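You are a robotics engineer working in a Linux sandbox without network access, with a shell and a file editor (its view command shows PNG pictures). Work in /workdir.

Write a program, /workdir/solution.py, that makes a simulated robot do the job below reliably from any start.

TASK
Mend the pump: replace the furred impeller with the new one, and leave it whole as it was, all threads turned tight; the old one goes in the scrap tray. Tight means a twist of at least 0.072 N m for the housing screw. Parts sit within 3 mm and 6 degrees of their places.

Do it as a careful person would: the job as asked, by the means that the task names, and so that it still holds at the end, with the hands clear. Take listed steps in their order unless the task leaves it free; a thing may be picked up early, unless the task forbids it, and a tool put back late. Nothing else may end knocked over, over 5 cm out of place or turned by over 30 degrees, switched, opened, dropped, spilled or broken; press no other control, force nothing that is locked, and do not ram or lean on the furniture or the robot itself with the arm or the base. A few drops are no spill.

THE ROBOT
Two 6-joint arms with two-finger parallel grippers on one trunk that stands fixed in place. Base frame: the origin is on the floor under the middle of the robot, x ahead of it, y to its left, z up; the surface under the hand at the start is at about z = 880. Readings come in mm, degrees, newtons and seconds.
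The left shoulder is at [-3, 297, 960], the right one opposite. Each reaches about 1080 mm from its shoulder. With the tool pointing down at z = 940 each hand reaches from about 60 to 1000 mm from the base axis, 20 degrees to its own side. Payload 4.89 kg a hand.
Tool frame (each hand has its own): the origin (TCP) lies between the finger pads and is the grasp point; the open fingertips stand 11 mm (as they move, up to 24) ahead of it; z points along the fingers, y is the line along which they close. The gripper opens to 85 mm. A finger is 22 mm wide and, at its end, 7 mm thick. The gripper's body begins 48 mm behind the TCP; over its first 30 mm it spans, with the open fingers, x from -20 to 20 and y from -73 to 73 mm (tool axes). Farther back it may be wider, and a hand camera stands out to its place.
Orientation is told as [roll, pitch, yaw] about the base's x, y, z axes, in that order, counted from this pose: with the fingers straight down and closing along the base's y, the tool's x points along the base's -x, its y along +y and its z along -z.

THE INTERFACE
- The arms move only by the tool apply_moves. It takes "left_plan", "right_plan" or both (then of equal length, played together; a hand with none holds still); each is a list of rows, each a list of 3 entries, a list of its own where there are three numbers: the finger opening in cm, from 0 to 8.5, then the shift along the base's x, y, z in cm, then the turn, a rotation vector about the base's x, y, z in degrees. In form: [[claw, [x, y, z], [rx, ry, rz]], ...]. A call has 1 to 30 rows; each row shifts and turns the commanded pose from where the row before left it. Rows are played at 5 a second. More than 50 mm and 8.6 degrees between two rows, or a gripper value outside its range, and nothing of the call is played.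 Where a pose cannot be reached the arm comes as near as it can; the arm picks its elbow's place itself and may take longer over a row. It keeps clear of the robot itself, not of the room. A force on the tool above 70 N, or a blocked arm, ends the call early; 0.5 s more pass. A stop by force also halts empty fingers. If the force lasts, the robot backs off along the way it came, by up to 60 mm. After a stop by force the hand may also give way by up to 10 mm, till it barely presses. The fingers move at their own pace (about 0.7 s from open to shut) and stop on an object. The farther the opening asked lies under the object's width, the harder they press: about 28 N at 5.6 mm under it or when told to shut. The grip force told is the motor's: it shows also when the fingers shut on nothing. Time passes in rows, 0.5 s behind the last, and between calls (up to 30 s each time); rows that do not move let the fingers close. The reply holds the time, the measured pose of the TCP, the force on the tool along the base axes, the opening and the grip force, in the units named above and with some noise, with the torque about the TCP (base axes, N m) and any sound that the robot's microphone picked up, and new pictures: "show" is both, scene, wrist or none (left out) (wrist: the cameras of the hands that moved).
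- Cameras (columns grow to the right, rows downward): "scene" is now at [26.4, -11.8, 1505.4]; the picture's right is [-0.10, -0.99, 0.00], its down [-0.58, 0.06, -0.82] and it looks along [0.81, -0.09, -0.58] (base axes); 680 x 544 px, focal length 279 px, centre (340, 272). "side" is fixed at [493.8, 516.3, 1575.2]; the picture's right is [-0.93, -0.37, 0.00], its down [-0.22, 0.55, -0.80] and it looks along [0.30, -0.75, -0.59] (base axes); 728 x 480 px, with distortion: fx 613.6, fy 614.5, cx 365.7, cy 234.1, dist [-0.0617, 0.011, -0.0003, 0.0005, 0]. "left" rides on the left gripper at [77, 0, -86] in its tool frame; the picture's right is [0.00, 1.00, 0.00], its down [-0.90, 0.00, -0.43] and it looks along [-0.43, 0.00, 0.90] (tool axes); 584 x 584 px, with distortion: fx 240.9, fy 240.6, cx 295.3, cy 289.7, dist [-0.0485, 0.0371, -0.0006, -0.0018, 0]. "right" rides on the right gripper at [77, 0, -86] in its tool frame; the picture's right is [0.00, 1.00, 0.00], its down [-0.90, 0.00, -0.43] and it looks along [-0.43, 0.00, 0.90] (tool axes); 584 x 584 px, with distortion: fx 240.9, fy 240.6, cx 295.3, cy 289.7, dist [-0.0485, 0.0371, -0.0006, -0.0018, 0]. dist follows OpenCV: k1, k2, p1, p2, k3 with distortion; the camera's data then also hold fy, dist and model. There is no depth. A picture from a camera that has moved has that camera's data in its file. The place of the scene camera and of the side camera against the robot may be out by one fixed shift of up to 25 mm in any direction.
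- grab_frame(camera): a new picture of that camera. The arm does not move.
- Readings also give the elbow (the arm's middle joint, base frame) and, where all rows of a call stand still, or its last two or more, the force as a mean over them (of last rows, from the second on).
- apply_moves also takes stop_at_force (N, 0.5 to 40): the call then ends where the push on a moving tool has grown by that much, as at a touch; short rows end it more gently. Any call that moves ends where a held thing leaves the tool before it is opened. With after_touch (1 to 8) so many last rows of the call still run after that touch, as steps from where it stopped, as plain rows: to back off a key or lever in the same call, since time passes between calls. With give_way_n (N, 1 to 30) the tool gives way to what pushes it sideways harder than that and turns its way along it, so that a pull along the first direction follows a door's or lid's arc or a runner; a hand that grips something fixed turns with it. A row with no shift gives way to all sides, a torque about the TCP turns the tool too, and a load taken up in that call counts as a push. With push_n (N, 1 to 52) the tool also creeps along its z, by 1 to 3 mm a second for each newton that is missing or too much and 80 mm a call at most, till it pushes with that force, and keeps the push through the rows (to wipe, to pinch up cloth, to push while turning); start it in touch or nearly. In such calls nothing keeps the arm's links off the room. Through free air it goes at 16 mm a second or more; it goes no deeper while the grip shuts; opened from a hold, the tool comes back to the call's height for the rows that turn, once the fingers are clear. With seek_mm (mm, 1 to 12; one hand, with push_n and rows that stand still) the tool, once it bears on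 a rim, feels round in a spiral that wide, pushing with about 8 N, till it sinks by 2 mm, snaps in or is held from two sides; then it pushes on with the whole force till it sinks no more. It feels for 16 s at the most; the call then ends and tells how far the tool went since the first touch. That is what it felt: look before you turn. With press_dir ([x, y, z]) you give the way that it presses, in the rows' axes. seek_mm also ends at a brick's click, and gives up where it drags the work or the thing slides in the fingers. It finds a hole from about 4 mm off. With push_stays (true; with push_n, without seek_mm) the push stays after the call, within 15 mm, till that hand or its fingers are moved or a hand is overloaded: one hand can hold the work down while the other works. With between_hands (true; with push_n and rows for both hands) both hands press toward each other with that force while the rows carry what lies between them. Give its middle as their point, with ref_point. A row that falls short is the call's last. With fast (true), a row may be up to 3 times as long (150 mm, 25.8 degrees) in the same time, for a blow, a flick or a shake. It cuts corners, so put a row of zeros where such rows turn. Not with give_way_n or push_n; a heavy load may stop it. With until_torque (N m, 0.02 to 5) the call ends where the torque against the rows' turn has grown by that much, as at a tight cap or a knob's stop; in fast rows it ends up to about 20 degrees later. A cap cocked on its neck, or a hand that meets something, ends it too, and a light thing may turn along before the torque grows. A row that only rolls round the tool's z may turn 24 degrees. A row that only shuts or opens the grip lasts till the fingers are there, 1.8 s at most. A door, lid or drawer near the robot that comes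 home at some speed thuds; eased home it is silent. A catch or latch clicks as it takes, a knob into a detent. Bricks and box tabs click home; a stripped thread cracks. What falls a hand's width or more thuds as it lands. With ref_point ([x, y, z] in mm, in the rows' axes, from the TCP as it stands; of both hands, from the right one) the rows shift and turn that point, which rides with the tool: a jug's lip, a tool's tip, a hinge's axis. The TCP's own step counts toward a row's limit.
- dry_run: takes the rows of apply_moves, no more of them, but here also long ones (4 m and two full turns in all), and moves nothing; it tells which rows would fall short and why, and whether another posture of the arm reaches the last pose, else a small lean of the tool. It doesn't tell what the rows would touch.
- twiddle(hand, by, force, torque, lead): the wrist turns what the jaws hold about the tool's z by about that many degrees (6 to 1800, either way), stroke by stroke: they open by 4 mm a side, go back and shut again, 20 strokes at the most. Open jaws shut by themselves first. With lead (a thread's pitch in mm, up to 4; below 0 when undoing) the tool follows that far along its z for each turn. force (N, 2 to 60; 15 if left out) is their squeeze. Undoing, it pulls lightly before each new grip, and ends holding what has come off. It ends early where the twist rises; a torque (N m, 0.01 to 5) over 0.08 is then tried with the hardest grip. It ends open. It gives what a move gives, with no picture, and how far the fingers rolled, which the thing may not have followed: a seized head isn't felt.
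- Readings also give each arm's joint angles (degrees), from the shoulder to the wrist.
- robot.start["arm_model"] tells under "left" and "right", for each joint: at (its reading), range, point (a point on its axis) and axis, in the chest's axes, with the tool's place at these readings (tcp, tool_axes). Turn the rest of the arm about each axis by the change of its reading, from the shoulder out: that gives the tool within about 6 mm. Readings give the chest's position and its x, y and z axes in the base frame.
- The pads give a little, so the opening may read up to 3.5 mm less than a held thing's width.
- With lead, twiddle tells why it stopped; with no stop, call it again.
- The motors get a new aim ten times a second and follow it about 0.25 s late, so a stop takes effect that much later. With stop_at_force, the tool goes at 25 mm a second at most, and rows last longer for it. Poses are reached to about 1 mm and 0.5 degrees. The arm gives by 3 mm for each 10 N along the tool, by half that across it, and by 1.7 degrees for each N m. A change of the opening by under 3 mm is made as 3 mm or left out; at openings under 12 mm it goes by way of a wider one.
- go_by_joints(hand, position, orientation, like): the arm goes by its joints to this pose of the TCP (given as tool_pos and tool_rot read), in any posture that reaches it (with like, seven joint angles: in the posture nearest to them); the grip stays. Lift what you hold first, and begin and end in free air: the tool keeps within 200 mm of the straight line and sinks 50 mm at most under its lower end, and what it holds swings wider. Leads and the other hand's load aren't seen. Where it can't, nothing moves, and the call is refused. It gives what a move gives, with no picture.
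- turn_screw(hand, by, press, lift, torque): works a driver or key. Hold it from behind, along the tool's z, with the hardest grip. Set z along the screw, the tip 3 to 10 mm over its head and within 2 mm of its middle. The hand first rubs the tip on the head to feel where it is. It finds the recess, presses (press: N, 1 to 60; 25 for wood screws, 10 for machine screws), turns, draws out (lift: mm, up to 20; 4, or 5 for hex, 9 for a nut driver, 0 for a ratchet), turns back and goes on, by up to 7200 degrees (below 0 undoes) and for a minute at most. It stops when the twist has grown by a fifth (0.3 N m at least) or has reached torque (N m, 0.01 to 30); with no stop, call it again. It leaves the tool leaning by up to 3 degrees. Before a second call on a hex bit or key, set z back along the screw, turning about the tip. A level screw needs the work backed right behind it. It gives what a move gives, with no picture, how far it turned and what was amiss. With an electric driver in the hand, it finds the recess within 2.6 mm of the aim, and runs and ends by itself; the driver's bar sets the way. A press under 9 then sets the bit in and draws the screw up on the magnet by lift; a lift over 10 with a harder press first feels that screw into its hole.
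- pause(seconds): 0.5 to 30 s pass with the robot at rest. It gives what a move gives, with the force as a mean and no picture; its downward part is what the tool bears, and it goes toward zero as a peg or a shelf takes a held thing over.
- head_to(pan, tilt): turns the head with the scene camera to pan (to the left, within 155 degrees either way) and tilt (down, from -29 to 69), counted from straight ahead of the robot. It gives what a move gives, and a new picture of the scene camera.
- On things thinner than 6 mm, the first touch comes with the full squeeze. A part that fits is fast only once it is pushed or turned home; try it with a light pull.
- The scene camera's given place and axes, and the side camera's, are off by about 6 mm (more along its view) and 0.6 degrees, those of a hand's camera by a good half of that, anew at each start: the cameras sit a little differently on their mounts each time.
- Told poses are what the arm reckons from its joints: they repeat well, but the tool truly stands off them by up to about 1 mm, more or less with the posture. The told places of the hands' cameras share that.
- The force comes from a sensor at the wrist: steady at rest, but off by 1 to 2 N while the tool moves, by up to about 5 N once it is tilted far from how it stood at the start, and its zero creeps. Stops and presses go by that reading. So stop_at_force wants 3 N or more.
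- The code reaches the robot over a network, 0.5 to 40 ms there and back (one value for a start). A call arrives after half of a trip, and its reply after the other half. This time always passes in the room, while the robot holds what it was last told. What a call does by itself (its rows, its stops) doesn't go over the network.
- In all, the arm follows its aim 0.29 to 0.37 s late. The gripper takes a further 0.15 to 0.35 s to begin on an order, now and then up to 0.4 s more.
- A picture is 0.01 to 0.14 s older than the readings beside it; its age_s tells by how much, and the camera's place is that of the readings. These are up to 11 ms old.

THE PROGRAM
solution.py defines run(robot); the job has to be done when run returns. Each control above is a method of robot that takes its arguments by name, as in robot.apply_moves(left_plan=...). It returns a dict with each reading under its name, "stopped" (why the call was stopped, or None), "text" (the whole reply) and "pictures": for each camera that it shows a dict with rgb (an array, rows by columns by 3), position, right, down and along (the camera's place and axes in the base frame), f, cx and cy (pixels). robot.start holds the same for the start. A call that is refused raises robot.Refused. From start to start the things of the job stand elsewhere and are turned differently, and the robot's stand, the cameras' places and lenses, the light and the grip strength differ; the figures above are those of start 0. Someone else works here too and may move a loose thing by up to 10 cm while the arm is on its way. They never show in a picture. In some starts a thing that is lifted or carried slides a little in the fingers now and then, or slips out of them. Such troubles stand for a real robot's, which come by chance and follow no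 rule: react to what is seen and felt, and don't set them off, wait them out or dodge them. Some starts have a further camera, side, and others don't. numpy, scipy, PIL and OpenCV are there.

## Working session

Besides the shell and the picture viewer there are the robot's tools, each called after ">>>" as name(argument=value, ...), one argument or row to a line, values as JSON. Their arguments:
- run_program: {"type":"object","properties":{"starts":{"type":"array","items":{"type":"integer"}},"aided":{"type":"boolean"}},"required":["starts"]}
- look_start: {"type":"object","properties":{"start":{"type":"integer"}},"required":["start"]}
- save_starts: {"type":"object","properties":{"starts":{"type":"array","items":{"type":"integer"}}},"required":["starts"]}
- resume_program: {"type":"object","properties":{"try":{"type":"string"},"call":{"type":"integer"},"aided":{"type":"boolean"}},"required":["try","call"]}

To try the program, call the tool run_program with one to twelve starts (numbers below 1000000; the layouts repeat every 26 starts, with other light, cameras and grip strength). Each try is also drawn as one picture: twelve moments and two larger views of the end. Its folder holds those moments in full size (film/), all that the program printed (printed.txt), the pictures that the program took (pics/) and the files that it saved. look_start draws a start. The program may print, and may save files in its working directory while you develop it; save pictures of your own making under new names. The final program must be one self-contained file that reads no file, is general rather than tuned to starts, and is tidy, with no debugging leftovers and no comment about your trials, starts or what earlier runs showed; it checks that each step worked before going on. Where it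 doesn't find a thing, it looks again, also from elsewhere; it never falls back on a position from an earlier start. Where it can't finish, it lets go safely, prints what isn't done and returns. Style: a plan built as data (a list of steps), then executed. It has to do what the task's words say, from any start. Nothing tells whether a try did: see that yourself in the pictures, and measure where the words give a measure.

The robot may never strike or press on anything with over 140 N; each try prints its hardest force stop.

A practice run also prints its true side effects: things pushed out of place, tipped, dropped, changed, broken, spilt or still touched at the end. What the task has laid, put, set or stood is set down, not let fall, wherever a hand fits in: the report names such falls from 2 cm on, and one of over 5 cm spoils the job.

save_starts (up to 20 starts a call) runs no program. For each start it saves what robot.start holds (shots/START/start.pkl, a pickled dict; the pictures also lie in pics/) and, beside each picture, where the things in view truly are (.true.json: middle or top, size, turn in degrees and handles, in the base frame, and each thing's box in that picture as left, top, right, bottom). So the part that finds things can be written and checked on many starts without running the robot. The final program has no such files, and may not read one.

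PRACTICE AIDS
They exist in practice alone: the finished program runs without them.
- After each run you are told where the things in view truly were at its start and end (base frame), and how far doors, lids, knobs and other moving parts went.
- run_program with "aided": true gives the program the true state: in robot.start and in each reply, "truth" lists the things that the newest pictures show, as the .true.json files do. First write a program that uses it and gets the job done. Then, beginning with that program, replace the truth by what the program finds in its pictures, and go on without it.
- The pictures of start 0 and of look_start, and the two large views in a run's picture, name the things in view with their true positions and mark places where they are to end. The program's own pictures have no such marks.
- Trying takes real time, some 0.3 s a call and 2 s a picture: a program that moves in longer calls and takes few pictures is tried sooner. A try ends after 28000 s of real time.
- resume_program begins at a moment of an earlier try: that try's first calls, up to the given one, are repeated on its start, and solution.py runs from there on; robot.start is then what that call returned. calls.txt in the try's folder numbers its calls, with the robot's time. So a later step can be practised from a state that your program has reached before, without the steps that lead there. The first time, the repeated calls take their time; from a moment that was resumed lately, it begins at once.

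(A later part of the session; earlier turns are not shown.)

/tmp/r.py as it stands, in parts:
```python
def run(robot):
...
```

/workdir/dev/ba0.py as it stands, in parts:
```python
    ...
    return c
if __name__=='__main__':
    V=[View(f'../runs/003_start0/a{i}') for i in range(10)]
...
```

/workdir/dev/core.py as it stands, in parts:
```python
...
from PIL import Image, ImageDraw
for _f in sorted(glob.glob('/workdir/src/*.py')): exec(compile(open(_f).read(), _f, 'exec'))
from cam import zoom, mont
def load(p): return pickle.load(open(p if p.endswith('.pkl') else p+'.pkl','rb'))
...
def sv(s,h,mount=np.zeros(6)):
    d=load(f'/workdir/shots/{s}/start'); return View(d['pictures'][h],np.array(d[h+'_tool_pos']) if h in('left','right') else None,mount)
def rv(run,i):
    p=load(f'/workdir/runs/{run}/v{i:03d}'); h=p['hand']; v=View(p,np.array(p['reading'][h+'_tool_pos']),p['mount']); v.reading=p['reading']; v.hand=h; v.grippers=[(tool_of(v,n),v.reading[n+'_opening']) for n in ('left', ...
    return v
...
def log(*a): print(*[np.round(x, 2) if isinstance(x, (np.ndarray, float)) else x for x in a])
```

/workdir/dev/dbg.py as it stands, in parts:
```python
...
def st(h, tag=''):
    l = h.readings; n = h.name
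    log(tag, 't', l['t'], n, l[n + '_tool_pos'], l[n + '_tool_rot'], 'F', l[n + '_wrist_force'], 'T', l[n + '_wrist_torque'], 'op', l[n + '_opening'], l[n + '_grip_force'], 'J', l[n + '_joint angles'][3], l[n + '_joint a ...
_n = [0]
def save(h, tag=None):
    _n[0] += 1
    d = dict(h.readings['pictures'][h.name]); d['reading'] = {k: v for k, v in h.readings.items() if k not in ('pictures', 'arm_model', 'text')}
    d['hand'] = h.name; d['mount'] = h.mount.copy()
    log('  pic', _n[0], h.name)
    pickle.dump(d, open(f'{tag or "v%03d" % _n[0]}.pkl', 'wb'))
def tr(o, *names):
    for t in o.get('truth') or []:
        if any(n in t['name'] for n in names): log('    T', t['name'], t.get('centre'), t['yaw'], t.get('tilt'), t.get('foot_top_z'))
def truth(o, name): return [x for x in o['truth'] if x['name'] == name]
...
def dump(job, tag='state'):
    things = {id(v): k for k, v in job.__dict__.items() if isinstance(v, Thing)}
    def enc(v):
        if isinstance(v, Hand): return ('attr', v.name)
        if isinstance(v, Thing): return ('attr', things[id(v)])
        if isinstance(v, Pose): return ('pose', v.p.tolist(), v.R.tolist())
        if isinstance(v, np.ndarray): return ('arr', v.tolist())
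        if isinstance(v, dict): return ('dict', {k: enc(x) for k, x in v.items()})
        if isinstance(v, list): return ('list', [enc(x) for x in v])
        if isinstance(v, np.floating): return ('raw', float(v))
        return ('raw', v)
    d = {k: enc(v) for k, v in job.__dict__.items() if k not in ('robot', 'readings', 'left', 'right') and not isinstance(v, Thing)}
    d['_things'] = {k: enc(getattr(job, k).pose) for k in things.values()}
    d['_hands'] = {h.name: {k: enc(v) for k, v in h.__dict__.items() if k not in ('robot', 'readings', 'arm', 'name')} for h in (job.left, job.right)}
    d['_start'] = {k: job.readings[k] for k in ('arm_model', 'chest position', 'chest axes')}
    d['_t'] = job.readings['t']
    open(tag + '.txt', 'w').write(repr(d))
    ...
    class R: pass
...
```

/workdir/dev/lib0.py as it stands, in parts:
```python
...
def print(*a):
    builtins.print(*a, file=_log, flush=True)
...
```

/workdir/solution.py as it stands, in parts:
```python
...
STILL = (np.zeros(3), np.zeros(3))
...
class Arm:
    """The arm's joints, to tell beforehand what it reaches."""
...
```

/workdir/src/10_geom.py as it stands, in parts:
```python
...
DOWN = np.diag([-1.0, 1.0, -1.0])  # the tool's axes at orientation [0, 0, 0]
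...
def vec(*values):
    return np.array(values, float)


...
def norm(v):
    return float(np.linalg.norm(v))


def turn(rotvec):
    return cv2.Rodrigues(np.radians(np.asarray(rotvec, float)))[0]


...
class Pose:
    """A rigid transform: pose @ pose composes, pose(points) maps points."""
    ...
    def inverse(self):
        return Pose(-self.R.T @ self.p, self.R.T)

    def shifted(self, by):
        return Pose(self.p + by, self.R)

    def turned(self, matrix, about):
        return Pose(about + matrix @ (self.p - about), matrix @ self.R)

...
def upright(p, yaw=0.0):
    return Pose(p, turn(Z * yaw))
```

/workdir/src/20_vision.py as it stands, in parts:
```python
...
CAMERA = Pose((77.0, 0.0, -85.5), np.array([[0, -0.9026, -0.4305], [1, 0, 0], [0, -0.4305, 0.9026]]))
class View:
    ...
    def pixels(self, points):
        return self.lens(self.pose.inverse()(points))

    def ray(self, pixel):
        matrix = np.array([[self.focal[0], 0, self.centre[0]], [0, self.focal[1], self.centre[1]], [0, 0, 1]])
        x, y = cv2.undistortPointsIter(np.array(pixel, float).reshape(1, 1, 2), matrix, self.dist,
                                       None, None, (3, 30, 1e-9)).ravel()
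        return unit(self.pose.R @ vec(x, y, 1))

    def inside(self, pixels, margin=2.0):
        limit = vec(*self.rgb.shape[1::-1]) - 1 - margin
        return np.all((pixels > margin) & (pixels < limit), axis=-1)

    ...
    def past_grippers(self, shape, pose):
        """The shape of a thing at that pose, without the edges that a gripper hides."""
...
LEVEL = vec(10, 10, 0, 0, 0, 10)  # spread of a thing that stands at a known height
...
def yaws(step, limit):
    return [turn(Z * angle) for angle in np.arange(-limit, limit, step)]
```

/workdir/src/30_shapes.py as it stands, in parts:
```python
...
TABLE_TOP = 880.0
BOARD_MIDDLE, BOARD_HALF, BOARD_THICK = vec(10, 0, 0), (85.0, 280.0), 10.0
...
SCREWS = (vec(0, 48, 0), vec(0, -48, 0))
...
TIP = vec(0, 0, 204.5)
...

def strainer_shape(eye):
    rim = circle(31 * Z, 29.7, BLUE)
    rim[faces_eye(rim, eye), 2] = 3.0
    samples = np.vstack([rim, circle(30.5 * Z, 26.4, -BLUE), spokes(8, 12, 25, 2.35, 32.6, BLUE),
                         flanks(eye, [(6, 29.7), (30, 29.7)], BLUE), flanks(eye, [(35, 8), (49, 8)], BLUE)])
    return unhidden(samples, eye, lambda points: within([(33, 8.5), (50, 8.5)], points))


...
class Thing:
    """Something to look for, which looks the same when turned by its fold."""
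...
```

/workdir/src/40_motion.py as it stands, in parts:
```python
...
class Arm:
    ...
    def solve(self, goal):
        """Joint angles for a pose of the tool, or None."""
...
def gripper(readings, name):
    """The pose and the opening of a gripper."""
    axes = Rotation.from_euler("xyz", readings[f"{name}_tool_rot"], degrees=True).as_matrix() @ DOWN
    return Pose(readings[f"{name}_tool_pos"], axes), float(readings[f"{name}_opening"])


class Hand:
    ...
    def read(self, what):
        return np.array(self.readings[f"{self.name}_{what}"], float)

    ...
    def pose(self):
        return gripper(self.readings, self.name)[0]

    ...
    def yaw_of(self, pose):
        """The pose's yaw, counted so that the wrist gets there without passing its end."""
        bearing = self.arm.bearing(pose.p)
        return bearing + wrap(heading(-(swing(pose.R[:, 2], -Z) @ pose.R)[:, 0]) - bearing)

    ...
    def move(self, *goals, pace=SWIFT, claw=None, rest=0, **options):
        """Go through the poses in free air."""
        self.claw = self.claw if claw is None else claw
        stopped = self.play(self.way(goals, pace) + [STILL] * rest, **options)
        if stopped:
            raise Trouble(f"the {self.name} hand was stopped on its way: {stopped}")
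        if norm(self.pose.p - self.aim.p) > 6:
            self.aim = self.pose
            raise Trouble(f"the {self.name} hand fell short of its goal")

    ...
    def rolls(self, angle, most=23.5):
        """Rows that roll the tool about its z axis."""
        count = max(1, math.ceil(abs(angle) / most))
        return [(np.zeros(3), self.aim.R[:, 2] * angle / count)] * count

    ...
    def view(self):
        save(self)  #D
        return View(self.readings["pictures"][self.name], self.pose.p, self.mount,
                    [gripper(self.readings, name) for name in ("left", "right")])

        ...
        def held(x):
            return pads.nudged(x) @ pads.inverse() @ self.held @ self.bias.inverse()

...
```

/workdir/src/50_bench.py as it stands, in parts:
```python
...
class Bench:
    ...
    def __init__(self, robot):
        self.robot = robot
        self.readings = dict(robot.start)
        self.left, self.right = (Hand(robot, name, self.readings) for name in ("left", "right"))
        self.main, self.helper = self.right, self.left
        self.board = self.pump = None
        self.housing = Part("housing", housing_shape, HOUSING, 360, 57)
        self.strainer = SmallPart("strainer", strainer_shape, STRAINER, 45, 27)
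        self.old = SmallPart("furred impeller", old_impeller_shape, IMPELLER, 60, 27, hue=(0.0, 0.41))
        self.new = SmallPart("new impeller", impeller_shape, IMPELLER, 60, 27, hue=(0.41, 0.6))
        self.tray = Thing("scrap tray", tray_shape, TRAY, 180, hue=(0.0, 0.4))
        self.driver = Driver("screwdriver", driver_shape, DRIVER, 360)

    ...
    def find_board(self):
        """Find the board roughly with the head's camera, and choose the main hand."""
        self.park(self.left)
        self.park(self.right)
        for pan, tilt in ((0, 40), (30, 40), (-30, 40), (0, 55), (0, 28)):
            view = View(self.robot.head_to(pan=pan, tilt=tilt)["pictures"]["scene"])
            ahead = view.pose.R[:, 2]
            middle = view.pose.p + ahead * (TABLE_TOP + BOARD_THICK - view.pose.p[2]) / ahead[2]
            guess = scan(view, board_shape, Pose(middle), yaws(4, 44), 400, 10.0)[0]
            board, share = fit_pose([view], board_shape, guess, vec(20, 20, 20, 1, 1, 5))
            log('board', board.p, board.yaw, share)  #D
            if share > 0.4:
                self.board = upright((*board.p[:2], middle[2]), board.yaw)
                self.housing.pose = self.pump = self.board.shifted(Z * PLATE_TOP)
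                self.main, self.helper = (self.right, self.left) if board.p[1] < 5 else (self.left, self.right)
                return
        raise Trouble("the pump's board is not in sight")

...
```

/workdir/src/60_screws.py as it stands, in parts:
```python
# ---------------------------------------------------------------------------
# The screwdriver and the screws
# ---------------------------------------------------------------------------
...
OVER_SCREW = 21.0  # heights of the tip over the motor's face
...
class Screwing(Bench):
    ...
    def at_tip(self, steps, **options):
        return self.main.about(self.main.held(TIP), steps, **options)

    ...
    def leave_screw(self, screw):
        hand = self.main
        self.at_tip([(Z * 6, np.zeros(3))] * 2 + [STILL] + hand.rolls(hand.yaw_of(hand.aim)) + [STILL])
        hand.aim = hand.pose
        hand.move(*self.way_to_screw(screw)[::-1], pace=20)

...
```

```bash
cd /workdir && cat > dev/mock.py <<'E'
"""Kinematic stand-in for the robot: checks logic and reach only."""
import sys, os, json, glob, pickle, builtins
os.makedirs('/tmp/mock', exist_ok=True); os.chdir('/tmp/mock')
for _f in sorted(glob.glob('/workdir/src/*.py')) + ['/workdir/dev/dbg.py']: exec(compile(open(_f).read(), _f, 'exec'))
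def save(*a): pass
cv2.imwrite = lambda *a: None
class Refused(Exception): pass
class Mock:
    Refused = Refused
    def __init__(self, s, events=()):
        d = pickle.load(open(f'/workdir/shots/{s}/start.pkl', 'rb')); self.start = d; self.t = 0; self.calls = 0; self.pics = 0
        T = {}
        for f in glob.glob(f'/workdir/shots/{s}/pics/*.true.json'):
            for t in json.load(open(f)): T[t['name']] = t
        h = T['pump housing']['centre']; self.board = upright((h[0] + 9, h[1], 890))
        self.pump = self.board.shifted(Z * 66)
        c = T['cross screwdriver']; yaw = c['yaw']
        drv = Pose((0, 0, 0), turn(Z * (yaw + 90)) @ turn(X * 93.2)); drv.p = vec(*c['centre'][:2], 907) - drv.R[:, 2] * vec(102, 102, 0)
        n = T.get('new impeller', dict(centre=self.board((-30, -140, 13)), tilt=0, foot_top_z=[890]))
        new = Pose((*n['centre'][:2], n['foot_top_z'][0]))
        if n['tilt'] > 5: R = turn(Y * -n['tilt']); new = Pose(vec(*n['centre']) - R @ Z * 13.5, R)
        tr_ = T.get('drainpump scrap') or T.get('scrap tray')
        tray = upright((*(tr_.get('top') or tr_['centre'])[:2], 890), tr_['yaw']) if tr_ else self.board @ upright((10, 180, 0), 90)
        self.th = dict(housing=self.pump, strainer=self.pump, old=self.pump, new=new, tray=tray, driver=drv)
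        self.screw = [5.6, 5.6]; self.over = [0, 0]
        chest = Pose(d['chest position'], np.array(d['chest axes'], float).T)
        self.arm = {n: Arm(d['arm_model'][n], chest) for n in ('left', 'right')}
        self.cmd = {n: gripper(d, n)[0] for n in self.arm}; self.op = {n: 85. for n in self.arm}
        self.q = {n: self.arm[n].at for n in self.arm}; self.hold = {n: None for n in self.arm}
        self.events = list(events); self.F = 0; self.Tq = 0; self.push = 0
    def reply(self, stopped=None, show=()):
        self.calls += 1
        r = dict(t=round(self.t, 1), stopped=stopped, text='', pictures={})
        for n, c in self.cmd.items():
            c = c.shifted(Z * self.push) if self.hold[n] else c
            r[n + '_tool_pos'] = list(np.round(c.p, 1)); r[n + '_tool_rot'] = list(Rotation.from_matrix(c.R @ DOWN.T).as_euler('xyz', degrees=True))
            r[n + '_opening'] = self.op[n]; r[n + '_wrist_force'] = [0, 0, self.push * 3]; r[n + '_wrist_torque'] = list(-c.R[:, 2] * self.Tq); r[n + '_grip_force'] = 0
            r[n + '_joint angles'] = list(np.round(self.q[n], 1))
            if n in show:
                self.pics += 1
                cam = c @ CAMERA
                r['pictures'][n] = dict(rgb=np.full((584, 584, 3), 120, np.uint8), position=cam.p, right=cam.R[:, 0], down=cam.R[:, 1], along=cam.R[:, 2], f=240, cx=292, cy=292)
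        return r
    def head_to(self, pan, tilt):
        r = self.reply(); r['pictures']['scene'] = self.start['pictures']['scene']; return r
    def grab_frame(self, camera): return self.reply()
    def pause(self, seconds): self.t += seconds; return self.reply()
    def support(self, name, p):
        if name == 'driver': return 907
        if norm((p - self.pump.p)[:2]) < 30: return 956
        if norm((p - self.th['tray'].p)[:2]) < 30: return 894
        return 890 if p[0] > self.board.p[0] - 75 else 880
    def apply_moves(self, left_plan=None, right_plan=None, show=None, stop_at_force=None, until_torque=None, ref_point=None, push_n=None, seek_mm=None, press_dir=None):
        n, plan = ('left', left_plan) if left_plan else ('right', right_plan); assert 1 <= len(plan) <= 30
        json.dumps([plan, ref_point]); stopped = None
        ref = self.cmd[n].R.T @ np.array(ref_point) if ref_point else np.zeros(3)
        c = self.cmd[n]
        for claw, sh, by in plan:
            sh = np.array(sh) * 10; new = c.turned(turn(by), c(ref)).shifted(sh); roll = np.array(by) @ c.R[:, 2]
            pure = norm(np.array(by) - roll * c.R[:, 2]) < 0.1 and norm(sh) < .01
            if norm(new.p - c.p) > 50 or norm(by) > (24 if pure else 8.6): raise AssertionError(('row too long', sh, by))
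            c = new
        for claw, sh, by in plan:
            sh = np.array(sh) * 10; c = self.cmd[n]; new = c.turned(turn(by), c(ref)).shifted(sh)
            self.t += max(0.2, norm(sh) / 25 if stop_at_force else 0)
            q = self.arm[n].solve(new)
            if q is None: builtins.print('   UNREACHABLE', n, np.round(new.p), round(self.t)); stopped = 'fell short'; break
            if abs(q[6]) > 172 or abs(q[6] - self.q[n][6]) > 60: builtins.print('   WRIST', n, q[6], self.q[n][6], round(self.t))
            if q[3] < 9: builtins.print('   ELBOW', n, q[3], round(self.t))
            self.q[n] = q; self.cmd[n] = new; self.push = 0
            if self.hold[n]:
                name, rel = self.hold[n]; pose = new @ rel
                if name == 'driver' and abs(pose.R[2, 2]) > .9:
                    for k, s in enumerate(SCREWS):
                        tip = self.pump.inverse()(pose(TIP)) - s
                        if norm(tip[:2]) < 2 and tip[2] < self.screw[k] + 1:
                            self.push = max(0, self.screw[k] - tip[2]); roll = np.array(by) @ new.R[:, 2]
                            v = self.screw[k] - roll / 280 * .6
                            if v < 5.6: self.over[k] += roll
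                            self.Tq = self.over[k] * .0065; self.screw[k] = min(10.4, max(5.6, v))
                            if stop_at_force or until_torque and self.Tq > until_torque: stopped = 'touch'
                    if not self.push: self.Tq = 0
                elif pose.p[2] < self.support(name, pose.p) - .01 and sh[2] < 0:
                    self.cmd[n] = new = new.shifted(Z * (self.support(name, pose.p) - pose.p[2])); stopped = 'touch'
                if name == 'housing' and sh[2] > 0 and min(self.screw) < 10 and pose.p[2] < 965: stopped = 'stuck'; self.cmd[n] = new = c
                self.th[name] = new @ rel
                if claw > 1: self.hold[n] = None
                if self.events and self.events[0][0] == name and self.th[name].p[2] > self.events[0][1]:
                    self.events.pop(0); self.hold[n] = None; p = self.th[name]; builtins.print('   (slips)', name)
                    self.th[name] = upright((*p.p[:2], self.support(name, p.p)), p.yaw) if name != 'driver' else Pose((650, p.p[1] + 50, 897), turn(Z * 20) @ turn(X * 93.2))
            elif claw == 0:
                for name, w, z in (('housing', 32, (60, 90)), ('strainer', 16, (35, 52)), ('old', 16, (14, 29)), ('new', 16, (14, 29)), ('driver', 30, (10, 100))):
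                    pts = self.th[name].inverse()(new(np.outer(np.arange(0, 22, 2), Z)))
                    if ((np.hypot(*pts.T[:2]) < 5) & (pts[:, 2] > z[0]) & (pts[:, 2] < z[1])).any():
                        self.hold[n] = (name, new.inverse() @ self.th[name]); self.op[n] = w; break
            if not self.hold[n]: self.op[n] = claw * 10
            if stopped: break
        self.t += .5
        return self.reply(stopped, (n,) if show else ())
KEY = {'housing': 'housing', 'strainer': 'strainer', 'furred impeller': 'old', 'new impeller': 'new', 'scrap tray': 'tray', 'screwdriver': 'driver'}
def fit_pose(views, shape, guess, spread=LEVEL, reaches=()):
    for v in views: v.past_grippers(shape, guess)((v.pose.inverse() @ guess).inverse().p)
    true = {board_shape: M.board, housing_shape: M.th['housing'], driver_shape: M.th['driver'], plate_shape: M.pump, bare_plate_shape: M.pump}[shape]
    return true, .8
def scan(view, shape, *a): return [M.board]
def fit(terms, spread, reaches=()):
    for v, shape, seen in terms: shape(seen(np.zeros(len(spread))).inverse().p)
    return np.zeros(len(spread)), [.8] * len(terms)
def tfit(self, views, guess, spread):
    p = M.th[KEY[self.name]]
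    return (p, .8) if norm(p.p - guess.p) < 8 and views[-1].inside(views[-1].pixels(p.p)) else (guess, .1)
def tdetect(self, view, place, span):
    p = M.th[KEY[self.name]]
    return (p, .8) if np.abs(p.p - place)[:2].max() < span and view.inside(view.pixels(p.p)) else (Pose(place), .1)
Thing.fit, Thing.detect = tfit, tdetect
if __name__ == '__main__':
    events = eval(sys.argv[2]) if len(sys.argv) > 2 else ()
    for s in eval(sys.argv[1]):
        M = Mock(s, events); builtins.print('start', s); run(M)
        builtins.print('   t', round(M.t), 'calls', M.calls, 'pics', M.pics, M.screw, {k: np.round(v.p).tolist() for k, v in M.th.items()})
E
time python3 dev/mock.py "[0]"
```

```text
Traceback (most recent call last):
  File "/workdir/dev/mock.py", line 119, in <module>
    M = Mock(s, events); builtins.print('start', s); run(M)
  File "/workdir/dev/mock.py", line 14, in __init__
    for t in json.load(open(f)): T[t['name']] = t
                                   ~^^^^^^^^
TypeError: string indices must be integers, not 'str'

real	0m0.461s
user	0m0.505s
sys	0m0.056s
```

```bash
cd /workdir && sed -i "s/for t in json.load(open(f)): T/for t in json.load(open(f))['things']: T/" dev/mock.py && time python3 dev/mock.py "[0]"
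```

```text
start 0
   ELBOW right 7.8786455465907235 172
   ELBOW right 7.8786455465907235 172
   ELBOW right 7.949216224488795 172
   ELBOW right 8.043827014482371 172
   ELBOW right 8.224004627348572 173
   ELBOW right 7.838228156791429 173
   ELBOW right 7.960415020329888 173
   ELBOW right 7.793418763495415 173
   ELBOW right 7.793418763495415 173
Done: the pump has its new impeller and both screws are tight.
   t 767 calls 355 pics 113 [5.6, 5.6] {'housing': [795.0, -120.0, 956.0], 'strainer': [795.0, -120.0, 956.0], 'old': [825.0, 3.0, 894.0], 'new': [795.0, -120.0, 956.0], 'tray': [825.0, 3.0, 890.0], 'driver': [855.0, -193.0, 907.0]}
real	0m8.520s
user	0m8.401s
sys	0m0.247s
```

```bash
cd /workdir && (python3 dev/mock.py "range(0,13)" > /tmp/m1.txt 2>&1 & python3 dev/mock.py "range(13,26)" > /tmp/m2.txt 2>&1; wait); cat /tmp/m1.txt /tmp/m2.txt | awk '{k=$1; if(k==p && (k=="ELBOW"||k=="WRIST")) c++; else {if(c) print "      (+"c")"; c=0; print}; p=k}' | cut -c1-230
```

```text
start 0
   ELBOW right 7.8786455465907235 172
      (+8)
Done: the pump has its new impeller and both screws are tight.
   t 767 calls 355 pics 113 [5.6, 5.6] {'housing': [795.0, -120.0, 956.0], 'strainer': [795.0, -120.0, 956.0], 'old': [825.0, 3.0, 894.0], 'new': [795.0, -120.0, 956.0], 'tray': [825.0, 3.0, 890.0], 'driver': [855.0, -193.0, 907.0
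Traceback (most recent call last):
  File "/workdir/dev/mock.py", line 119, in <module>
    M = Mock(s, events); builtins.print('start', s); run(M)
  File "/workdir/dev/mock.py", line 17, in __init__
    c = T['cross screwdriver']; yaw = c['yaw']
        ~^^^^^^^^^^^^^^^^^^^^^
KeyError: 'cross screwdriver'
Traceback (most recent call last):
  File "/workdir/dev/mock.py", line 119, in <module>
    M = Mock(s, events); builtins.print('start', s); run(M)
  File "/workdir/dev/mock.py", line 17, in __init__
    c = T['cross screwdriver']; yaw = c['yaw']
        ~^^^^^^^^^^^^^^^^^^^^^
KeyError: 'cross screwdriver'
```

```bash
cd /workdir && python3 - <<'E'
import json,glob
for s in range(26):
    T={}
    for f in glob.glob(f'shots/{s}/pics/*.true.json'):
        for t in json.load(open(f))['things']: T[t['name']]=t
    h=T['pump housing']['centre']; P=(h[0]+9,h[1])
    def rel(n):
        t=T.get(n)
        if not t: return None
        c=t.get('centre') or t.get('top'); return (c[0]-P[0],c[1]-P[1],c[2],t['yaw'])
    print(s,P,'drv',rel('cross screwdriver'),'new',rel('new impeller'),'tray',rel('drainpump scrap'),[k for k in T if k not in('pump housing','cross screwdriver','new impeller','drainpump scrap','housing screw')])
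E
```

```text
0 (795.0, -120.0) drv (60.0, -175.0, 905.0, -90.0) new (-85.0, -177.0, 901.0, 110.0) tray (30.0, 123.0, 894.0, -179.0) ['washed stamp']
1 (795.0, 30.0) drv None new (-85.0, -144.0, 901.0, -84.0) tray (10.0, 190.0, 894.0, -90.0) ['strainer', 'scrap tray', 'pump motor']
2 (795.0, -70.0) drv None new (-87.0, -176.0, 900.0, -117.0) tray (22.0, 139.0, 894.0, -17.0) ['strainer']
3 (745.0, 80.0) drv (60.0, -175.0, 905.0, -90.0) new (-66.0, -101.0, 903.0, 174.0) tray (10.0, 190.0, 894.0, -90.0) ['pump motor', 'scrap tray', 'drain pump job board']
4 (845.0, -120.0) drv None new (-69.0, -119.0, 903.0, 108.0) tray (10.0, 190.0, 894.0, -90.0) []
5 (795.0, 30.0) drv None new (-81.0, -170.0, 902.0, 20.0) tray (10.0, 190.0, 894.0, -90.0) ['strainer', 'furred impeller', 'scrap tray', 'pump motor']
6 (795.0, -70.0) drv None new (-81.0, -128.0, 902.0, -148.0) tray (10.0, 190.0, 894.0, -90.0) ['strainer', 'pump motor']
7 (745.0, 80.0) drv None new (-8.0, -159.0, 903.0, 178.0) tray (10.0, 190.0, 894.0, -90.0) ['strainer', 'furred impeller', 'scrap tray', 'pump motor', 'drain pump job board']
8 (795.0, -70.0) drv None new (-42.0, -151.0, 903.0, 61.0) tray (10.0, 190.0, 894.0, -90.0) ['strainer', 'scrap tray', 'pump motor']
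9 (795.0, -20.0) drv (60.0, -175.0, 905.0, -90.0) new (-20.0, -130.0, 903.0, -90.0) tray (46.0, 123.0, 894.0, -180.0) ['strainer', 'pump motor', 'scrap tray']
10 (795.0, 30.0) drv None new (-82.0, -144.0, 902.0, -176.0) tray (10.0, 190.0, 894.0, -90.0) ['strainer', 'furred impeller']
11 (845.0, -120.0) drv None new (1.0, -104.0, 903.0, -169.0) tray (10.0, 190.0, 894.0, -90.0) ['scrap tray']
12 (795.0, -120.0) drv None new (-81.0, -129.0, 902.0, 111.0) tray (10.0, 190.0, 894.0, -90.0) ['strainer', 'scrap tray']
13 (795.0, -20.0) drv None new (-40.0, -165.0, 903.0, 51.0) tray (10.0, 190.0, 894.0, -90.0) []
14 (795.0, 30.0) drv None new (-49.0, -109.0, 903.0, -141.0) tray (10.0, 190.0, 894.0, -90.0) ['strainer']
15 (795.0, -20.0) drv None new (-20.0, -130.0, 903.0, -90.0) tray (10.0, 190.0, 894.0, -90.0) []
16 (795.0, 30.0) drv (60.0, -175.0, 905.0, -90.0) new (-83.0, -127.0, 901.0, 9.0) tray (-2.0, 138.0, 894.0, -96.0) ['pump motor']
17 (795.0, -120.0) drv (60.0, -175.0, 905.0, -90.0) new (-58.0, -166.0, 903.0, -107.0) tray (10.0, 190.0, 894.0, -90.0) ['pump motor']
18 (795.0, 30.0) drv None new (-44.0, -109.0, 903.0, -169.0) tray (10.0, 190.0, 894.0, -90.0) []
19 (795.0, -20.0) drv None new (-20.0, -130.0, 903.0, -90.0) tray (10.0, 190.0, 894.0, -90.0) ['strainer', 'scrap tray']
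20 (795.0, -20.0) drv None new (-85.0, -153.0, 901.0, -37.0) tray (10.0, 190.0, 894.0, -90.0) ['pump motor']
21 (795.0, -20.0) drv (60.0, -175.0, 905.0, -90.0) new (-20.0, -130.0, 903.0, -90.0) tray (-8.0, 145.0, 894.0, 161.0) ['strainer', 'furred impeller', 'pump motor', 'drain pump job board', 'scrap tray']
22 (745.0, 80.0) drv None new (-20.0, -130.0, 903.0, -90.0) tray (10.0, 190.0, 894.0, -90.0) ['strainer', 'furred impeller', 'scrap tray', 'pump motor']
23 (795.0, -70.0) drv None new (-40.0, -149.0, 903.0, -124.0) tray (10.0, 190.0, 894.0, -90.0) ['strainer', 'pump motor']
24 (845.0, -120.0) drv None new (-73.0, -123.0, 903.0, 126.0) tray (10.0, 190.0, 894.0, -90.0) ['strainer', 'scrap tray']
25 (745.0, 80.0) drv None new (-55.0, -104.0, 903.0, -101.0) tray (10.0, 190.0, 894.0, -90.0) []
```

```bash
cd /workdir && sed -i "s/c = T\['cross screwdriver'\]; yaw/c = T.get('cross screwdriver', dict(centre=self.board((60, -175, 15)), yaw=-90)); yaw/" dev/mock.py && cat > dev/mockall.sh <<'E'
#!/bin/bash
cd /workdir; (python3 dev/mock.py "range(0,13)" "${1:-()}" > /tmp/m1.txt 2>&1 & python3 dev/mock.py "range(13,26)" "${1:-()}" > /tmp/m2.txt 2>&1; wait); cat /tmp/m1.txt /tmp/m2.txt | awk '{k=$1; if(k==p && (k=="ELBOW"||k=="WRIST")) c++; else {if(c) print "      (+"c")"; c=0; print}; p=k}' | grep -v ^Done | cut -c1-${2:-100}
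E
chmod +x dev/mockall.sh; dev/mockall.sh
```

```text
start 0
   ELBOW right 7.8786455465907235 172
      (+8)
   t 767 calls 355 pics 113 [5.6, 5.6] {'housing': [795.0, -120.0, 956.0], 'strainer': [795.0, -120.
start 1
   ELBOW left 6.499853851712558 258
      (+9)
   t 724 calls 331 pics 108 [5.6, 5.6] {'housing': [795.0, 30.0, 956.0], 'strainer': [795.0, 30.0, 9
start 2
   ELBOW right 8.016880688958237 171
      (+8)
   t 766 calls 355 pics 113 [5.6, 5.6] {'housing': [795.0, -70.0, 956.0], 'strainer': [795.0, -70.0,
start 3
   t 723 calls 331 pics 108 [5.6, 5.6] {'housing': [745.0, 80.0, 956.0], 'strainer': [745.0, 80.0, 9
start 4
   ELBOW right 7.640164071774254 171
      (+8)
   t 764 calls 354 pics 112 [5.6, 5.6] {'housing': [845.0, -120.0, 956.0], 'strainer': [845.0, -120.
start 5
   ELBOW left 6.6504492023500745 258
      (+9)
   t 725 calls 331 pics 108 [5.6, 5.6] {'housing': [795.0, 30.0, 956.0], 'strainer': [795.0, 30.0, 9
start 6
   ELBOW right 8.062452073561612 171
      (+8)
   t 765 calls 354 pics 112 [5.6, 5.6] {'housing': [795.0, -70.0, 956.0], 'strainer': [795.0, -70.0,
start 7
   t 722 calls 330 pics 107 [5.6, 5.6] {'housing': [745.0, 80.0, 956.0], 'strainer': [745.0, 80.0, 9
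start 8
   ELBOW right 8.620002945606373 171
      (+8)
   t 762 calls 353 pics 111 [5.6, 5.6] {'housing': [795.0, -70.0, 956.0], 'strainer': [795.0, -70.0,
start 9
   ELBOW right 7.68637502665403 171
      (+17)
   t 763 calls 354 pics 112 [5.6, 5.6] {'housing': [795.0, -20.0, 956.0], 'strainer': [795.0, -20.0,
start 10
   ELBOW left 6.8855145974710465 259
      (+9)
   t 725 calls 331 pics 108 [5.6, 5.6] {'housing': [795.0, 30.0, 956.0], 'strainer': [795.0, 30.0, 9
start 11
   ELBOW right 8.564093972754327 171
      (+17)
   t 765 calls 354 pics 112 [5.6, 5.6] {'housing': [845.0, -120.0, 956.0], 'strainer': [845.0, -120.
start 12
   ELBOW right 7.808641734421739 172
      (+8)
   t 766 calls 354 pics 112 [5.6, 5.6] {'housing': [795.0, -120.0, 956.0], 'strainer': [795.0, -120.
start 13
   ELBOW right 7.986736783070398 171
      (+17)
   t 763 calls 353 pics 111 [5.6, 5.6] {'housing': [795.0, -20.0, 956.0], 'strainer': [795.0, -20.0,
start 14
   t 723 calls 331 pics 108 [5.6, 5.6] {'housing': [795.0, 30.0, 956.0], 'strainer': [795.0, 30.0, 9
start 15
   ELBOW right 7.761921569397316 171
      (+17)
   t 762 calls 353 pics 111 [5.6, 5.6] {'housing': [795.0, -20.0, 956.0], 'strainer': [795.0, -20.0,
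start 16
   ELBOW left 8.976242362886913 152
      (+5)
   t 724 calls 332 pics 109 [5.6, 5.6] {'housing': [795.0, 30.0, 956.0], 'strainer': [795.0, 30.0, 9
start 17
   ELBOW right 7.179575276159936 172
      (+8)
   t 766 calls 354 pics 112 [5.6, 5.6] {'housing': [795.0, -120.0, 956.0], 'strainer': [795.0, -120.
start 18
   ELBOW left 8.709937817678178 153
      (+9)
   t 723 calls 331 pics 108 [5.6, 5.6] {'housing': [795.0, 30.0, 956.0], 'strainer': [795.0, 30.0, 9
start 19
   ELBOW right 7.757516156645787 170
      (+17)
   t 762 calls 353 pics 111 [5.6, 5.6] {'housing': [795.0, -20.0, 956.0], 'strainer': [795.0, -20.0,
start 20
   ELBOW right 7.385541302662558 171
      (+17)
   t 765 calls 354 pics 112 [5.6, 5.6] {'housing': [795.0, -20.0, 956.0], 'strainer': [795.0, -20.0,
start 21
   ELBOW right 8.623103534602919 171
      (+13)
   t 764 calls 354 pics 112 [5.6, 5.6] {'housing': [795.0, -20.0, 956.0], 'strainer': [795.0, -20.0,
start 22
   t 722 calls 330 pics 107 [5.6, 5.6] {'housing': [745.0, 80.0, 956.0], 'strainer': [745.0, 80.0, 9
start 23
   ELBOW right 7.8517695382369475 171
      (+8)
   t 763 calls 353 pics 111 [5.6, 5.6] {'housing': [795.0, -70.0, 956.0], 'strainer': [795.0, -70.0,
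start 24
   ELBOW right 8.149059337429247 171
      (+8)
   t 765 calls 354 pics 112 [5.6, 5.6] {'housing': [845.0, -120.0, 956.0], 'strainer': [845.0, -120.
start 25
   t 723 calls 331 pics 108 [5.6, 5.6] {'housing': [745.0, 80.0, 956.0], 'strainer': [745.0, 80.0, 9
```

```bash
cd /workdir && python3 - <<'E'
p='src/60_screws.py'; s=open(p).read()
s=s.replace("""        self.at_tip([(Z * 6, np.zeros(3))] * 2 + [STILL] + hand.rolls(hand.yaw_of(hand.aim)) + [STILL])
""","""        rise = Z * (self.pump.p[2] + OVER_SCREW - hand.aim(hand.held(TIP))[2])
        self.at_tip([(rise / 3, np.zeros(3))] * 3 + [STILL] + hand.rolls(hand.yaw_of(hand.aim)) + [STILL])
""")
open(p,'w').write(s)
E
cat > dev/t14.py <<'E'
from core import *
import json,time
for s in range(26):
    T={}
    for f in glob.glob(f'/workdir/shots/{s}/pics/*.true.json'):
        for t in json.load(open(f))['things']: T[t['name']]=t
    h=T['pump housing']['centre']; P=vec(h[0]+9,h[1],890)
    view=sv(s,'scene'); t0=time.time()
    ahead = view.pose.R[:, 2]
    middle = view.pose.p + ahead * (TABLE_TOP + BOARD_THICK - view.pose.p[2]) / ahead[2]
    guess = scan(view, board_shape, Pose(middle), yaws(4, 44), 400, 10.0)[0]
    board, share = fit_pose([view], board_shape, guess, vec(20, 20, 20, 1, 1, 5))
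    log(s, guess.p-P, board.p-P, board.yaw, share, time.time()-t0)
E
cd dev && python3 t14.py
```

```text
0 [ 3.13 -2.45  0.  ] [-13.83   2.03  18.71] 0.11 0.83 2.94
1 [ 31.9  -15.06   0.  ] [ 30.97 -14.27   0.3 ] 0.21 0.88 2.74
2 [ 16.34 -22.46   0.  ] [ -3.99 -15.68  15.29] -0.29 0.82 2.7
3 [ 15.97 -14.83   0.  ] [ -0.5  -10.45  18.68] -0.42 0.93 2.89
4 [36.68 -3.38  0.  ] [44.12 -9.23 -4.53] 1.01 0.87 2.8
5 [ 407.99 -204.71    0.  ] [ 425.14 -206.57  -10.98] 4.13 0.4 3.12
6 [-7.87  3.28  0.  ] [-15.94   7.29  11.15] 0.14 0.89 2.9
7 [ 34.76 -13.39   0.  ] [ 34.87 -16.34   2.87] 0.02 0.89 2.82
8 [32.73 -8.66  0.  ] [14.91 -5.02 16.28] -0.28 0.95 2.68
9 [  0.27 -12.07   0.  ] [-14.87  -4.91  15.15] -0.58 0.91 2.85
10 [22.67 -0.49  0.  ] [ 9.06 -3.75 12.19] -0.07 0.93 2.8
11 [20.16 -2.93  0.  ] [11.46 -0.88 10.84] -0.41 0.94 2.8
12 [ 45.33 -24.1    0.  ] [ 48.58 -22.45  -4.67] 0.31 0.87 2.75
13 [ 25.24 -10.4    0.  ] [25.76 -9.23  3.4 ] 0.74 0.89 2.88
14 [8.97 2.46 0.  ] [12.37  0.44  1.27] 0.2 0.88 2.9
15 [626.21  49.23   0.  ] [637.87  46.42  -4.54] 2.93 0.43 2.94
16 [ 20.27 -21.05   0.  ] [ -6.32 -17.92  19.71] -0.45 0.91 2.91
17 [ 27.41 -10.28   0.  ] [14.69 -6.71 11.16] -0.53 0.93 2.78
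18 [ 9.16 15.11  0.  ] [-1.96 14.02  8.1 ] -0.34 0.93 2.94
19 [ 23.46 -10.66   0.  ] [15.73 -8.31  2.97] 0.2 0.96 3.02
20 [23.75 -8.3   0.  ] [ 8.31 -6.35 13.41] 0.04 0.94 3.03
21 [27.19  2.6   0.  ] [ 7.22  0.41 16.22] -0.23 0.94 2.97
22 [12.98  0.4   0.  ] [-0.48  2.25 10.54] -0.62 0.94 2.73
23 [14.88  0.4   0.  ] [7.31 5.74 8.62] -0.23 0.96 2.78
24 [20.67  4.02  0.  ] [10.66  9.46  7.76] -0.3 0.91 2.72
25 [-10.62 -15.43   0.  ] [-16.04  -9.23   4.04] 0.22 0.93 2.84
```

```bash
cd /workdir && cat > dev/t14.py <<'E'
from core import *
import json,time
for s in (5,15,3):
    T={}
    for f in glob.glob(f'/workdir/shots/{s}/pics/*.true.json'):
        for t in json.load(open(f))['things']: T[t['name']]=t
    h=T['pump housing']['centre']; P=vec(h[0]+9,h[1],890)
    view=sv(s,'scene'); t0=time.time()
    ahead = view.pose.R[:, 2]
    middle = view.pose.p + ahead * (TABLE_TOP + BOARD_THICK - view.pose.p[2]) / ahead[2]
    print(middle, P)
    for guess in scan(view, board_shape, Pose(middle), yaws(4, 44), 400, 10.0)[:5]:
        board, share = fit_pose([view], board_shape, guess, vec(20, 20, 20, 1, 1, 5))
        log(s, guess.p-P, board.p-P, board.yaw, share, time.time()-t0)
im=np.hstack([sv(s,'scene').rgb for s in (5,15)]); Image.fromarray(im).save('/tmp/a.png')
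E
cd dev && python3 t14.py
```

```text
[1322.98808805  -84.71208134  890.        ] [795.  30. 890.]
5 [ 407.99 -204.71    0.  ] [ 425.14 -206.57  -10.98] 4.13 0.4 2.66
5 [617.99 115.29   0.  ] [620.7  118.16  -0.04] 2.48 0.34 2.68
5 [347.99 195.29   0.  ] [342.03 202.08   1.57] -4.07 0.38 2.7
5 [ 397.99 -394.71    0.  ] [ 388.82 -396.14    6.6 ] -3.67 0.38 2.71
5 [ 577.99 -134.71    0.  ] [ 564.31 -135.96    4.3 ] -21.04 0.4 2.73
[1541.2116978    19.22642203  890.        ] [795. -20. 890.]
15 [626.21  49.23   0.  ] [637.87  46.42  -4.54] 2.93 0.43 2.59
15 [626.21 129.23   0.  ] [625.22 125.17   1.14] 0.28 0.35 2.61
15 [646.21 -80.77   0.  ] [654.22 -85.19  -3.88] 9.29 0.42 2.63
15 [ 416.21 -290.77    0.  ] [ 419.26 -291.4    -2.23] 1.92 0.34 2.65
15 [ 356.21 -140.77    0.  ] [ 359.1  -138.75   -1.21] 29.46 0.28 2.67
[780.97033837 185.16695656 890.        ] [745.  80. 890.]
3 [ 15.97 -14.83   0.  ] [ -0.5  -10.45  18.68] -0.42 0.93 2.64
3 [15.97 85.17  0.  ] [17.45 88.47  4.04] -0.48 0.49 2.66
3 [-284.03 -264.83    0.  ] [-289.59 -270.11    3.09] -0.54 0.43 2.67
3 [-284.03 -224.83    0.  ] [-295.77 -220.99   10.11] -0.38 0.4 2.69
3 [ 25.97 175.17   0.  ] [ 20.24 170.18   2.26] -0.21 0.45 2.71
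```

View /tmp/a.png

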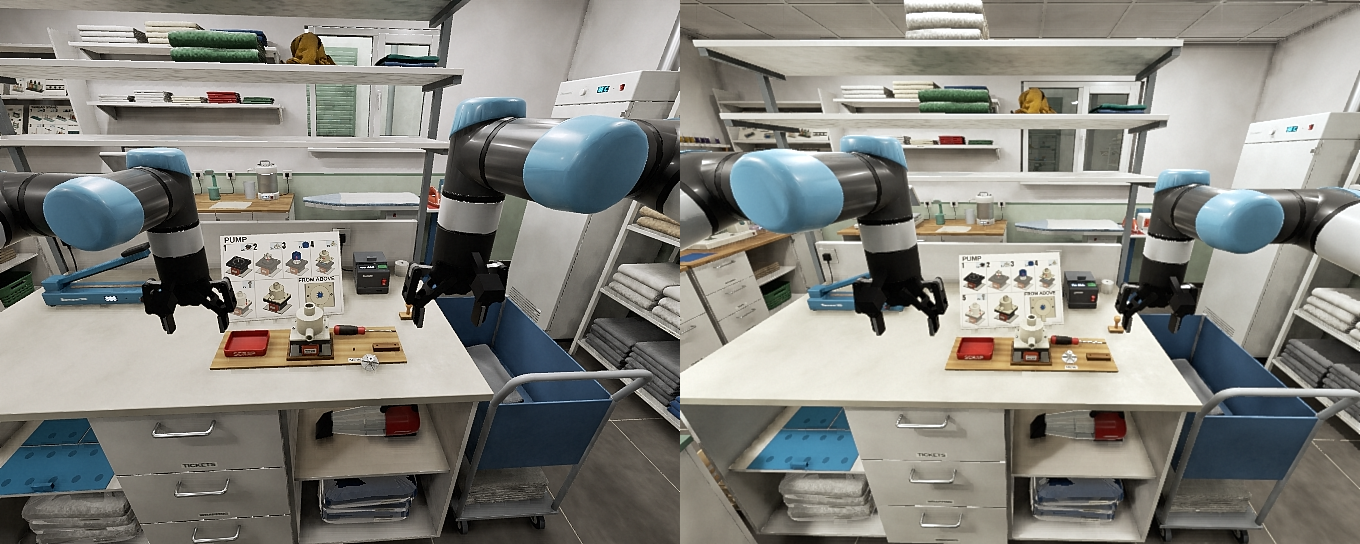

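```bash
cd /workdir && sed -i 's/            if share > 0.4:/            if share > 0.6:/' src/50_bench.py && ls runs/ | tail -20; ls runs/015_start9 | head -80; cat dev/v.py
```

```text
007_start22
007_start9
008_start22
008_start4
009_start22
009_start4
010_start22
011_start22
012_start22
013_start1
013_start22
013_start4
013_start9
014_start22
015_start1
015_start22
015_start4
015_start9
016_start9
017_start9
calls.txt
film
film.png
free.txt
held.txt
log.txt
open.txt
pics
printed.txt
solution.py
v001.pkl
v002.pkl
v003.pkl
v004.pkl
v005.pkl
v006.pkl
v007.pkl
v008.pkl
v009.pkl
v010.pkl
v011.pkl
v012.pkl
v013.pkl
v014.pkl
v015.pkl
v016.pkl
v017.pkl
v018.pkl
v019.pkl
v020.pkl
v021.pkl
v022.pkl
v023.pkl
v024.pkl
v025.pkl
v026.pkl
v027.pkl
v028.pkl
v029.pkl
import pickle,sys,os
from PIL import Image, ImageDraw
# usage: v.py dir cols scale name[:x0,y0,x1,y1]...
d=sys.argv[1]; cols=int(sys.argv[2]); size=int(sys.argv[3]); ims=[]
for n in sys.argv[4:]:
    box=None
    if ':' in n: n,b=n.split(':'); box=tuple(map(int,b.split(',')))
    f=os.path.join(d,n)
    if os.path.exists(f+'.pkl'): im=Image.fromarray(pickle.load(open(f+'.pkl','rb'))['rgb'])
    else: im=Image.open(f).convert('RGB')
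    if box: im=im.crop(box)
    im=im.resize((size,int(size*im.size[1]/im.size[0])),Image.BICUBIC)
    ImageDraw.Draw(im).text((5,5),n,fill='yellow'); ims.append(im)
w=max(i.size[0] for i in ims);h=max(i.size[1] for i in ims)
rows=(len(ims)+cols-1)//cols
M=Image.new('RGB',(w*cols,h*rows))
for i,im in enumerate(ims): M.paste(im,((i%cols)*w,(i//cols)*h))
M.save('/tmp/a.png')
```

```bash
cd /workdir/dev && cat > t15.py <<'E'
from core import *
v=rv('015_start9',1); 
for i in range(1,8):
    v=rv('015_start9',i); print(i,v.hand,np.round(v.pixels(vec(1000,0,980))))
E
python3 t15.py; python3 v.py ../runs/015_start9 3 520 v001 v004 v002 v003 v005 v006
```

```text
1 left [366. 389.]
2 left [545. 261.]
3 left [208. 410.]
4 right [248. 391.]
5 right [ 77. 296.]
6 right [404. 393.]
7 right [101. 544.]
```

View /tmp/a.png

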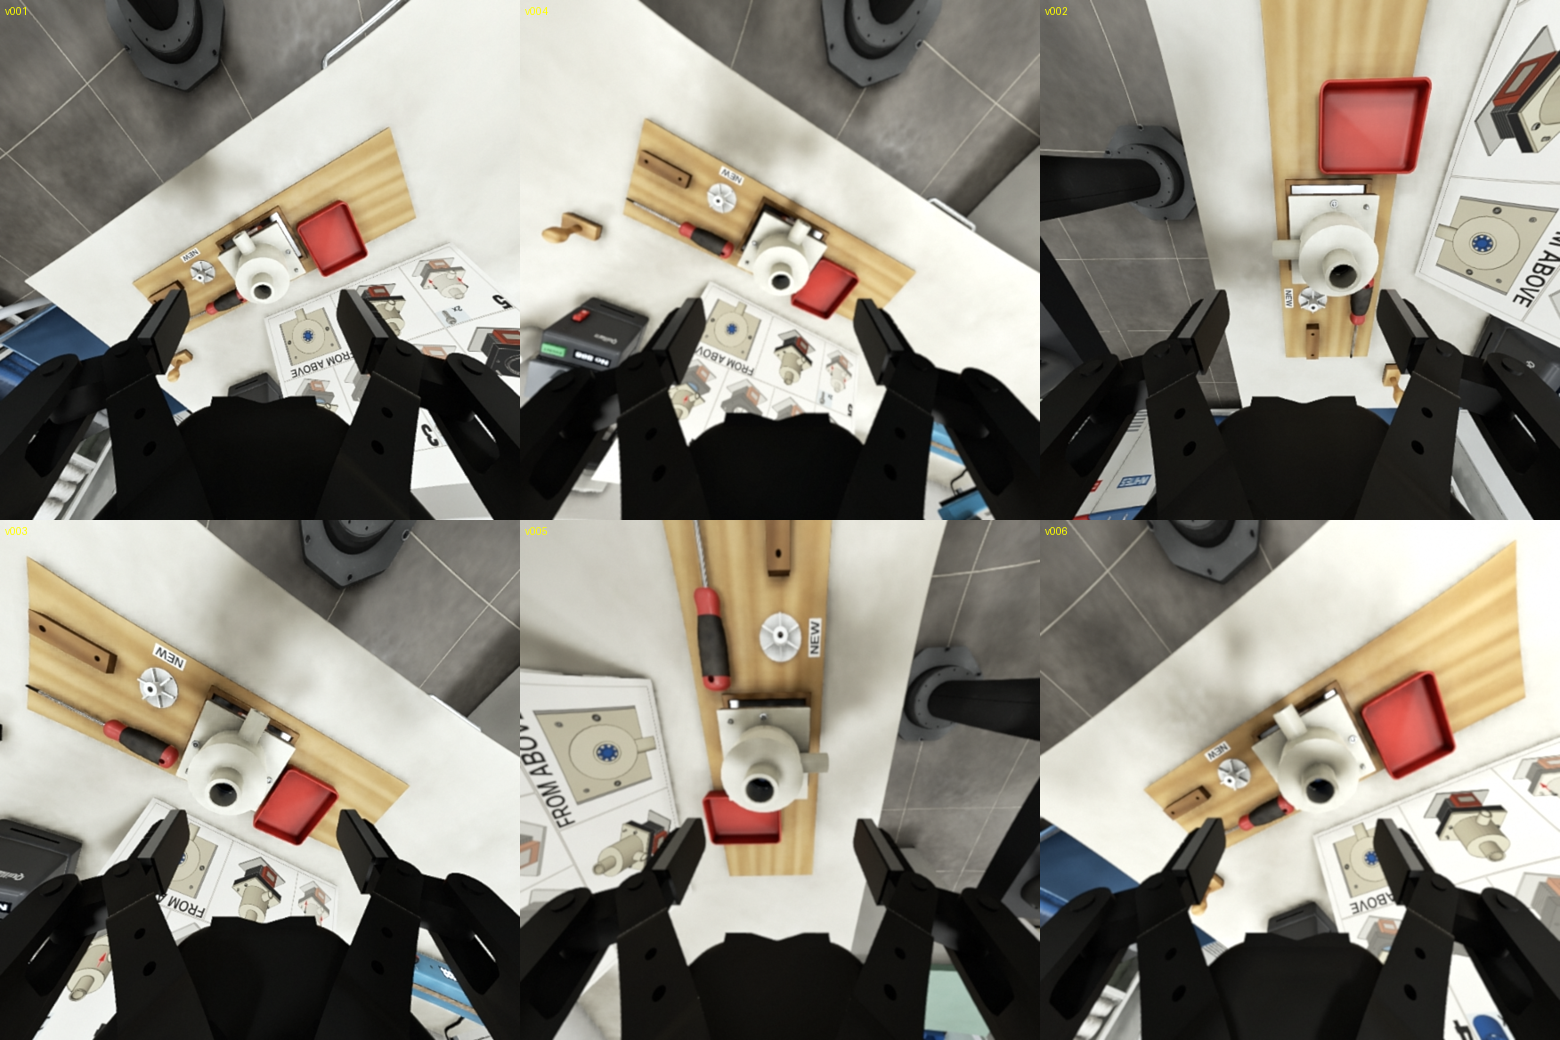

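```bash
cd /workdir/dev && cat > t15.py <<'E'
from core import *
k=584/520
def on(v,px,z):
    r=v.ray(px); return v.pose.p+r*(z-v.pose.p[2])/r[2]
P=vec(795,-20,0)
for i,px in ((4,(189,283)),(1,(264,316)),(1,(448,243)),(2,(376,272)),(3,(153,278)),(6,(276,313)),(5,(133,160))):
    v=rv('015_start9',i); log(i,on(v,vec(*px)*k,880)-P)
v=sv(9,'side') if 'side' in load('/workdir/shots/9/start')['pictures'] else None
ims=[]
for s in range(26):
    d=load(f'/workdir/shots/{s}/start')
    if 'side' in d['pictures']: print(s,np.round(d['pictures']['side']['position']),end='; ')
v=sv(3,'scene'); c=v.pixels(vec(920,80,980)).astype(int)
a=Image.fromarray(v.rgb).crop((c[0]-100,c[1]-70,c[0]+100,c[1]+70)).resize((1000,700),Image.LANCZOS)
a.save('/tmp/a.png')
E
python3 t15.py
```

```text
4 [167.6  -90.43 880.  ]
1 [152.32 -85.89 880.  ]
1 [184.88 326.92 880.  ]
2 [158.4  -84.25 880.  ]
3 [158.48 -89.24 880.  ]
6 [158.13 -86.5  880.  ]
5 [155.39 -86.49 880.  ]
0 [ 494.  516. 1575.]; 1 [ 463.  157. 1830.]; 2 [ 485.  -33. 1857.]; 3 [ 490.  653. 1571.]; 4 [ 427.  480. 1569.]; 5 [ 670.  -27. 1894.]; 6 [ 508.    2. 1840.]; 7 [ 502.  126. 1861.]; 8 [ 483.  -17. 1847.]; 9 [ 501.   59. 1839.]; 10 [ 666.   20. 1876.]; 11 [ 492. -573. 1675.]; 12 [ 408.  -88. 1818.]; 13 [ 519.  598. 1565.]; 14 [ 511.  145. 1834.]; 15 [ 437. -576. 1602.]; 16 [ 575. -473. 1720.]; 17 [ 519.  382. 1729.]; 18 [ 341.  596. 1552.]; 19 [ 458.   48. 1825.]; 20 [ 389.  624. 1473.]; 21 [ 587.   14. 1833.]; 22 [ 541.  123. 1837.]; 23 [ 407.  -28. 1798.]; 24 [ 544.   53. 1833.]; 25 [ 421. -289. 1741.]; 
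```

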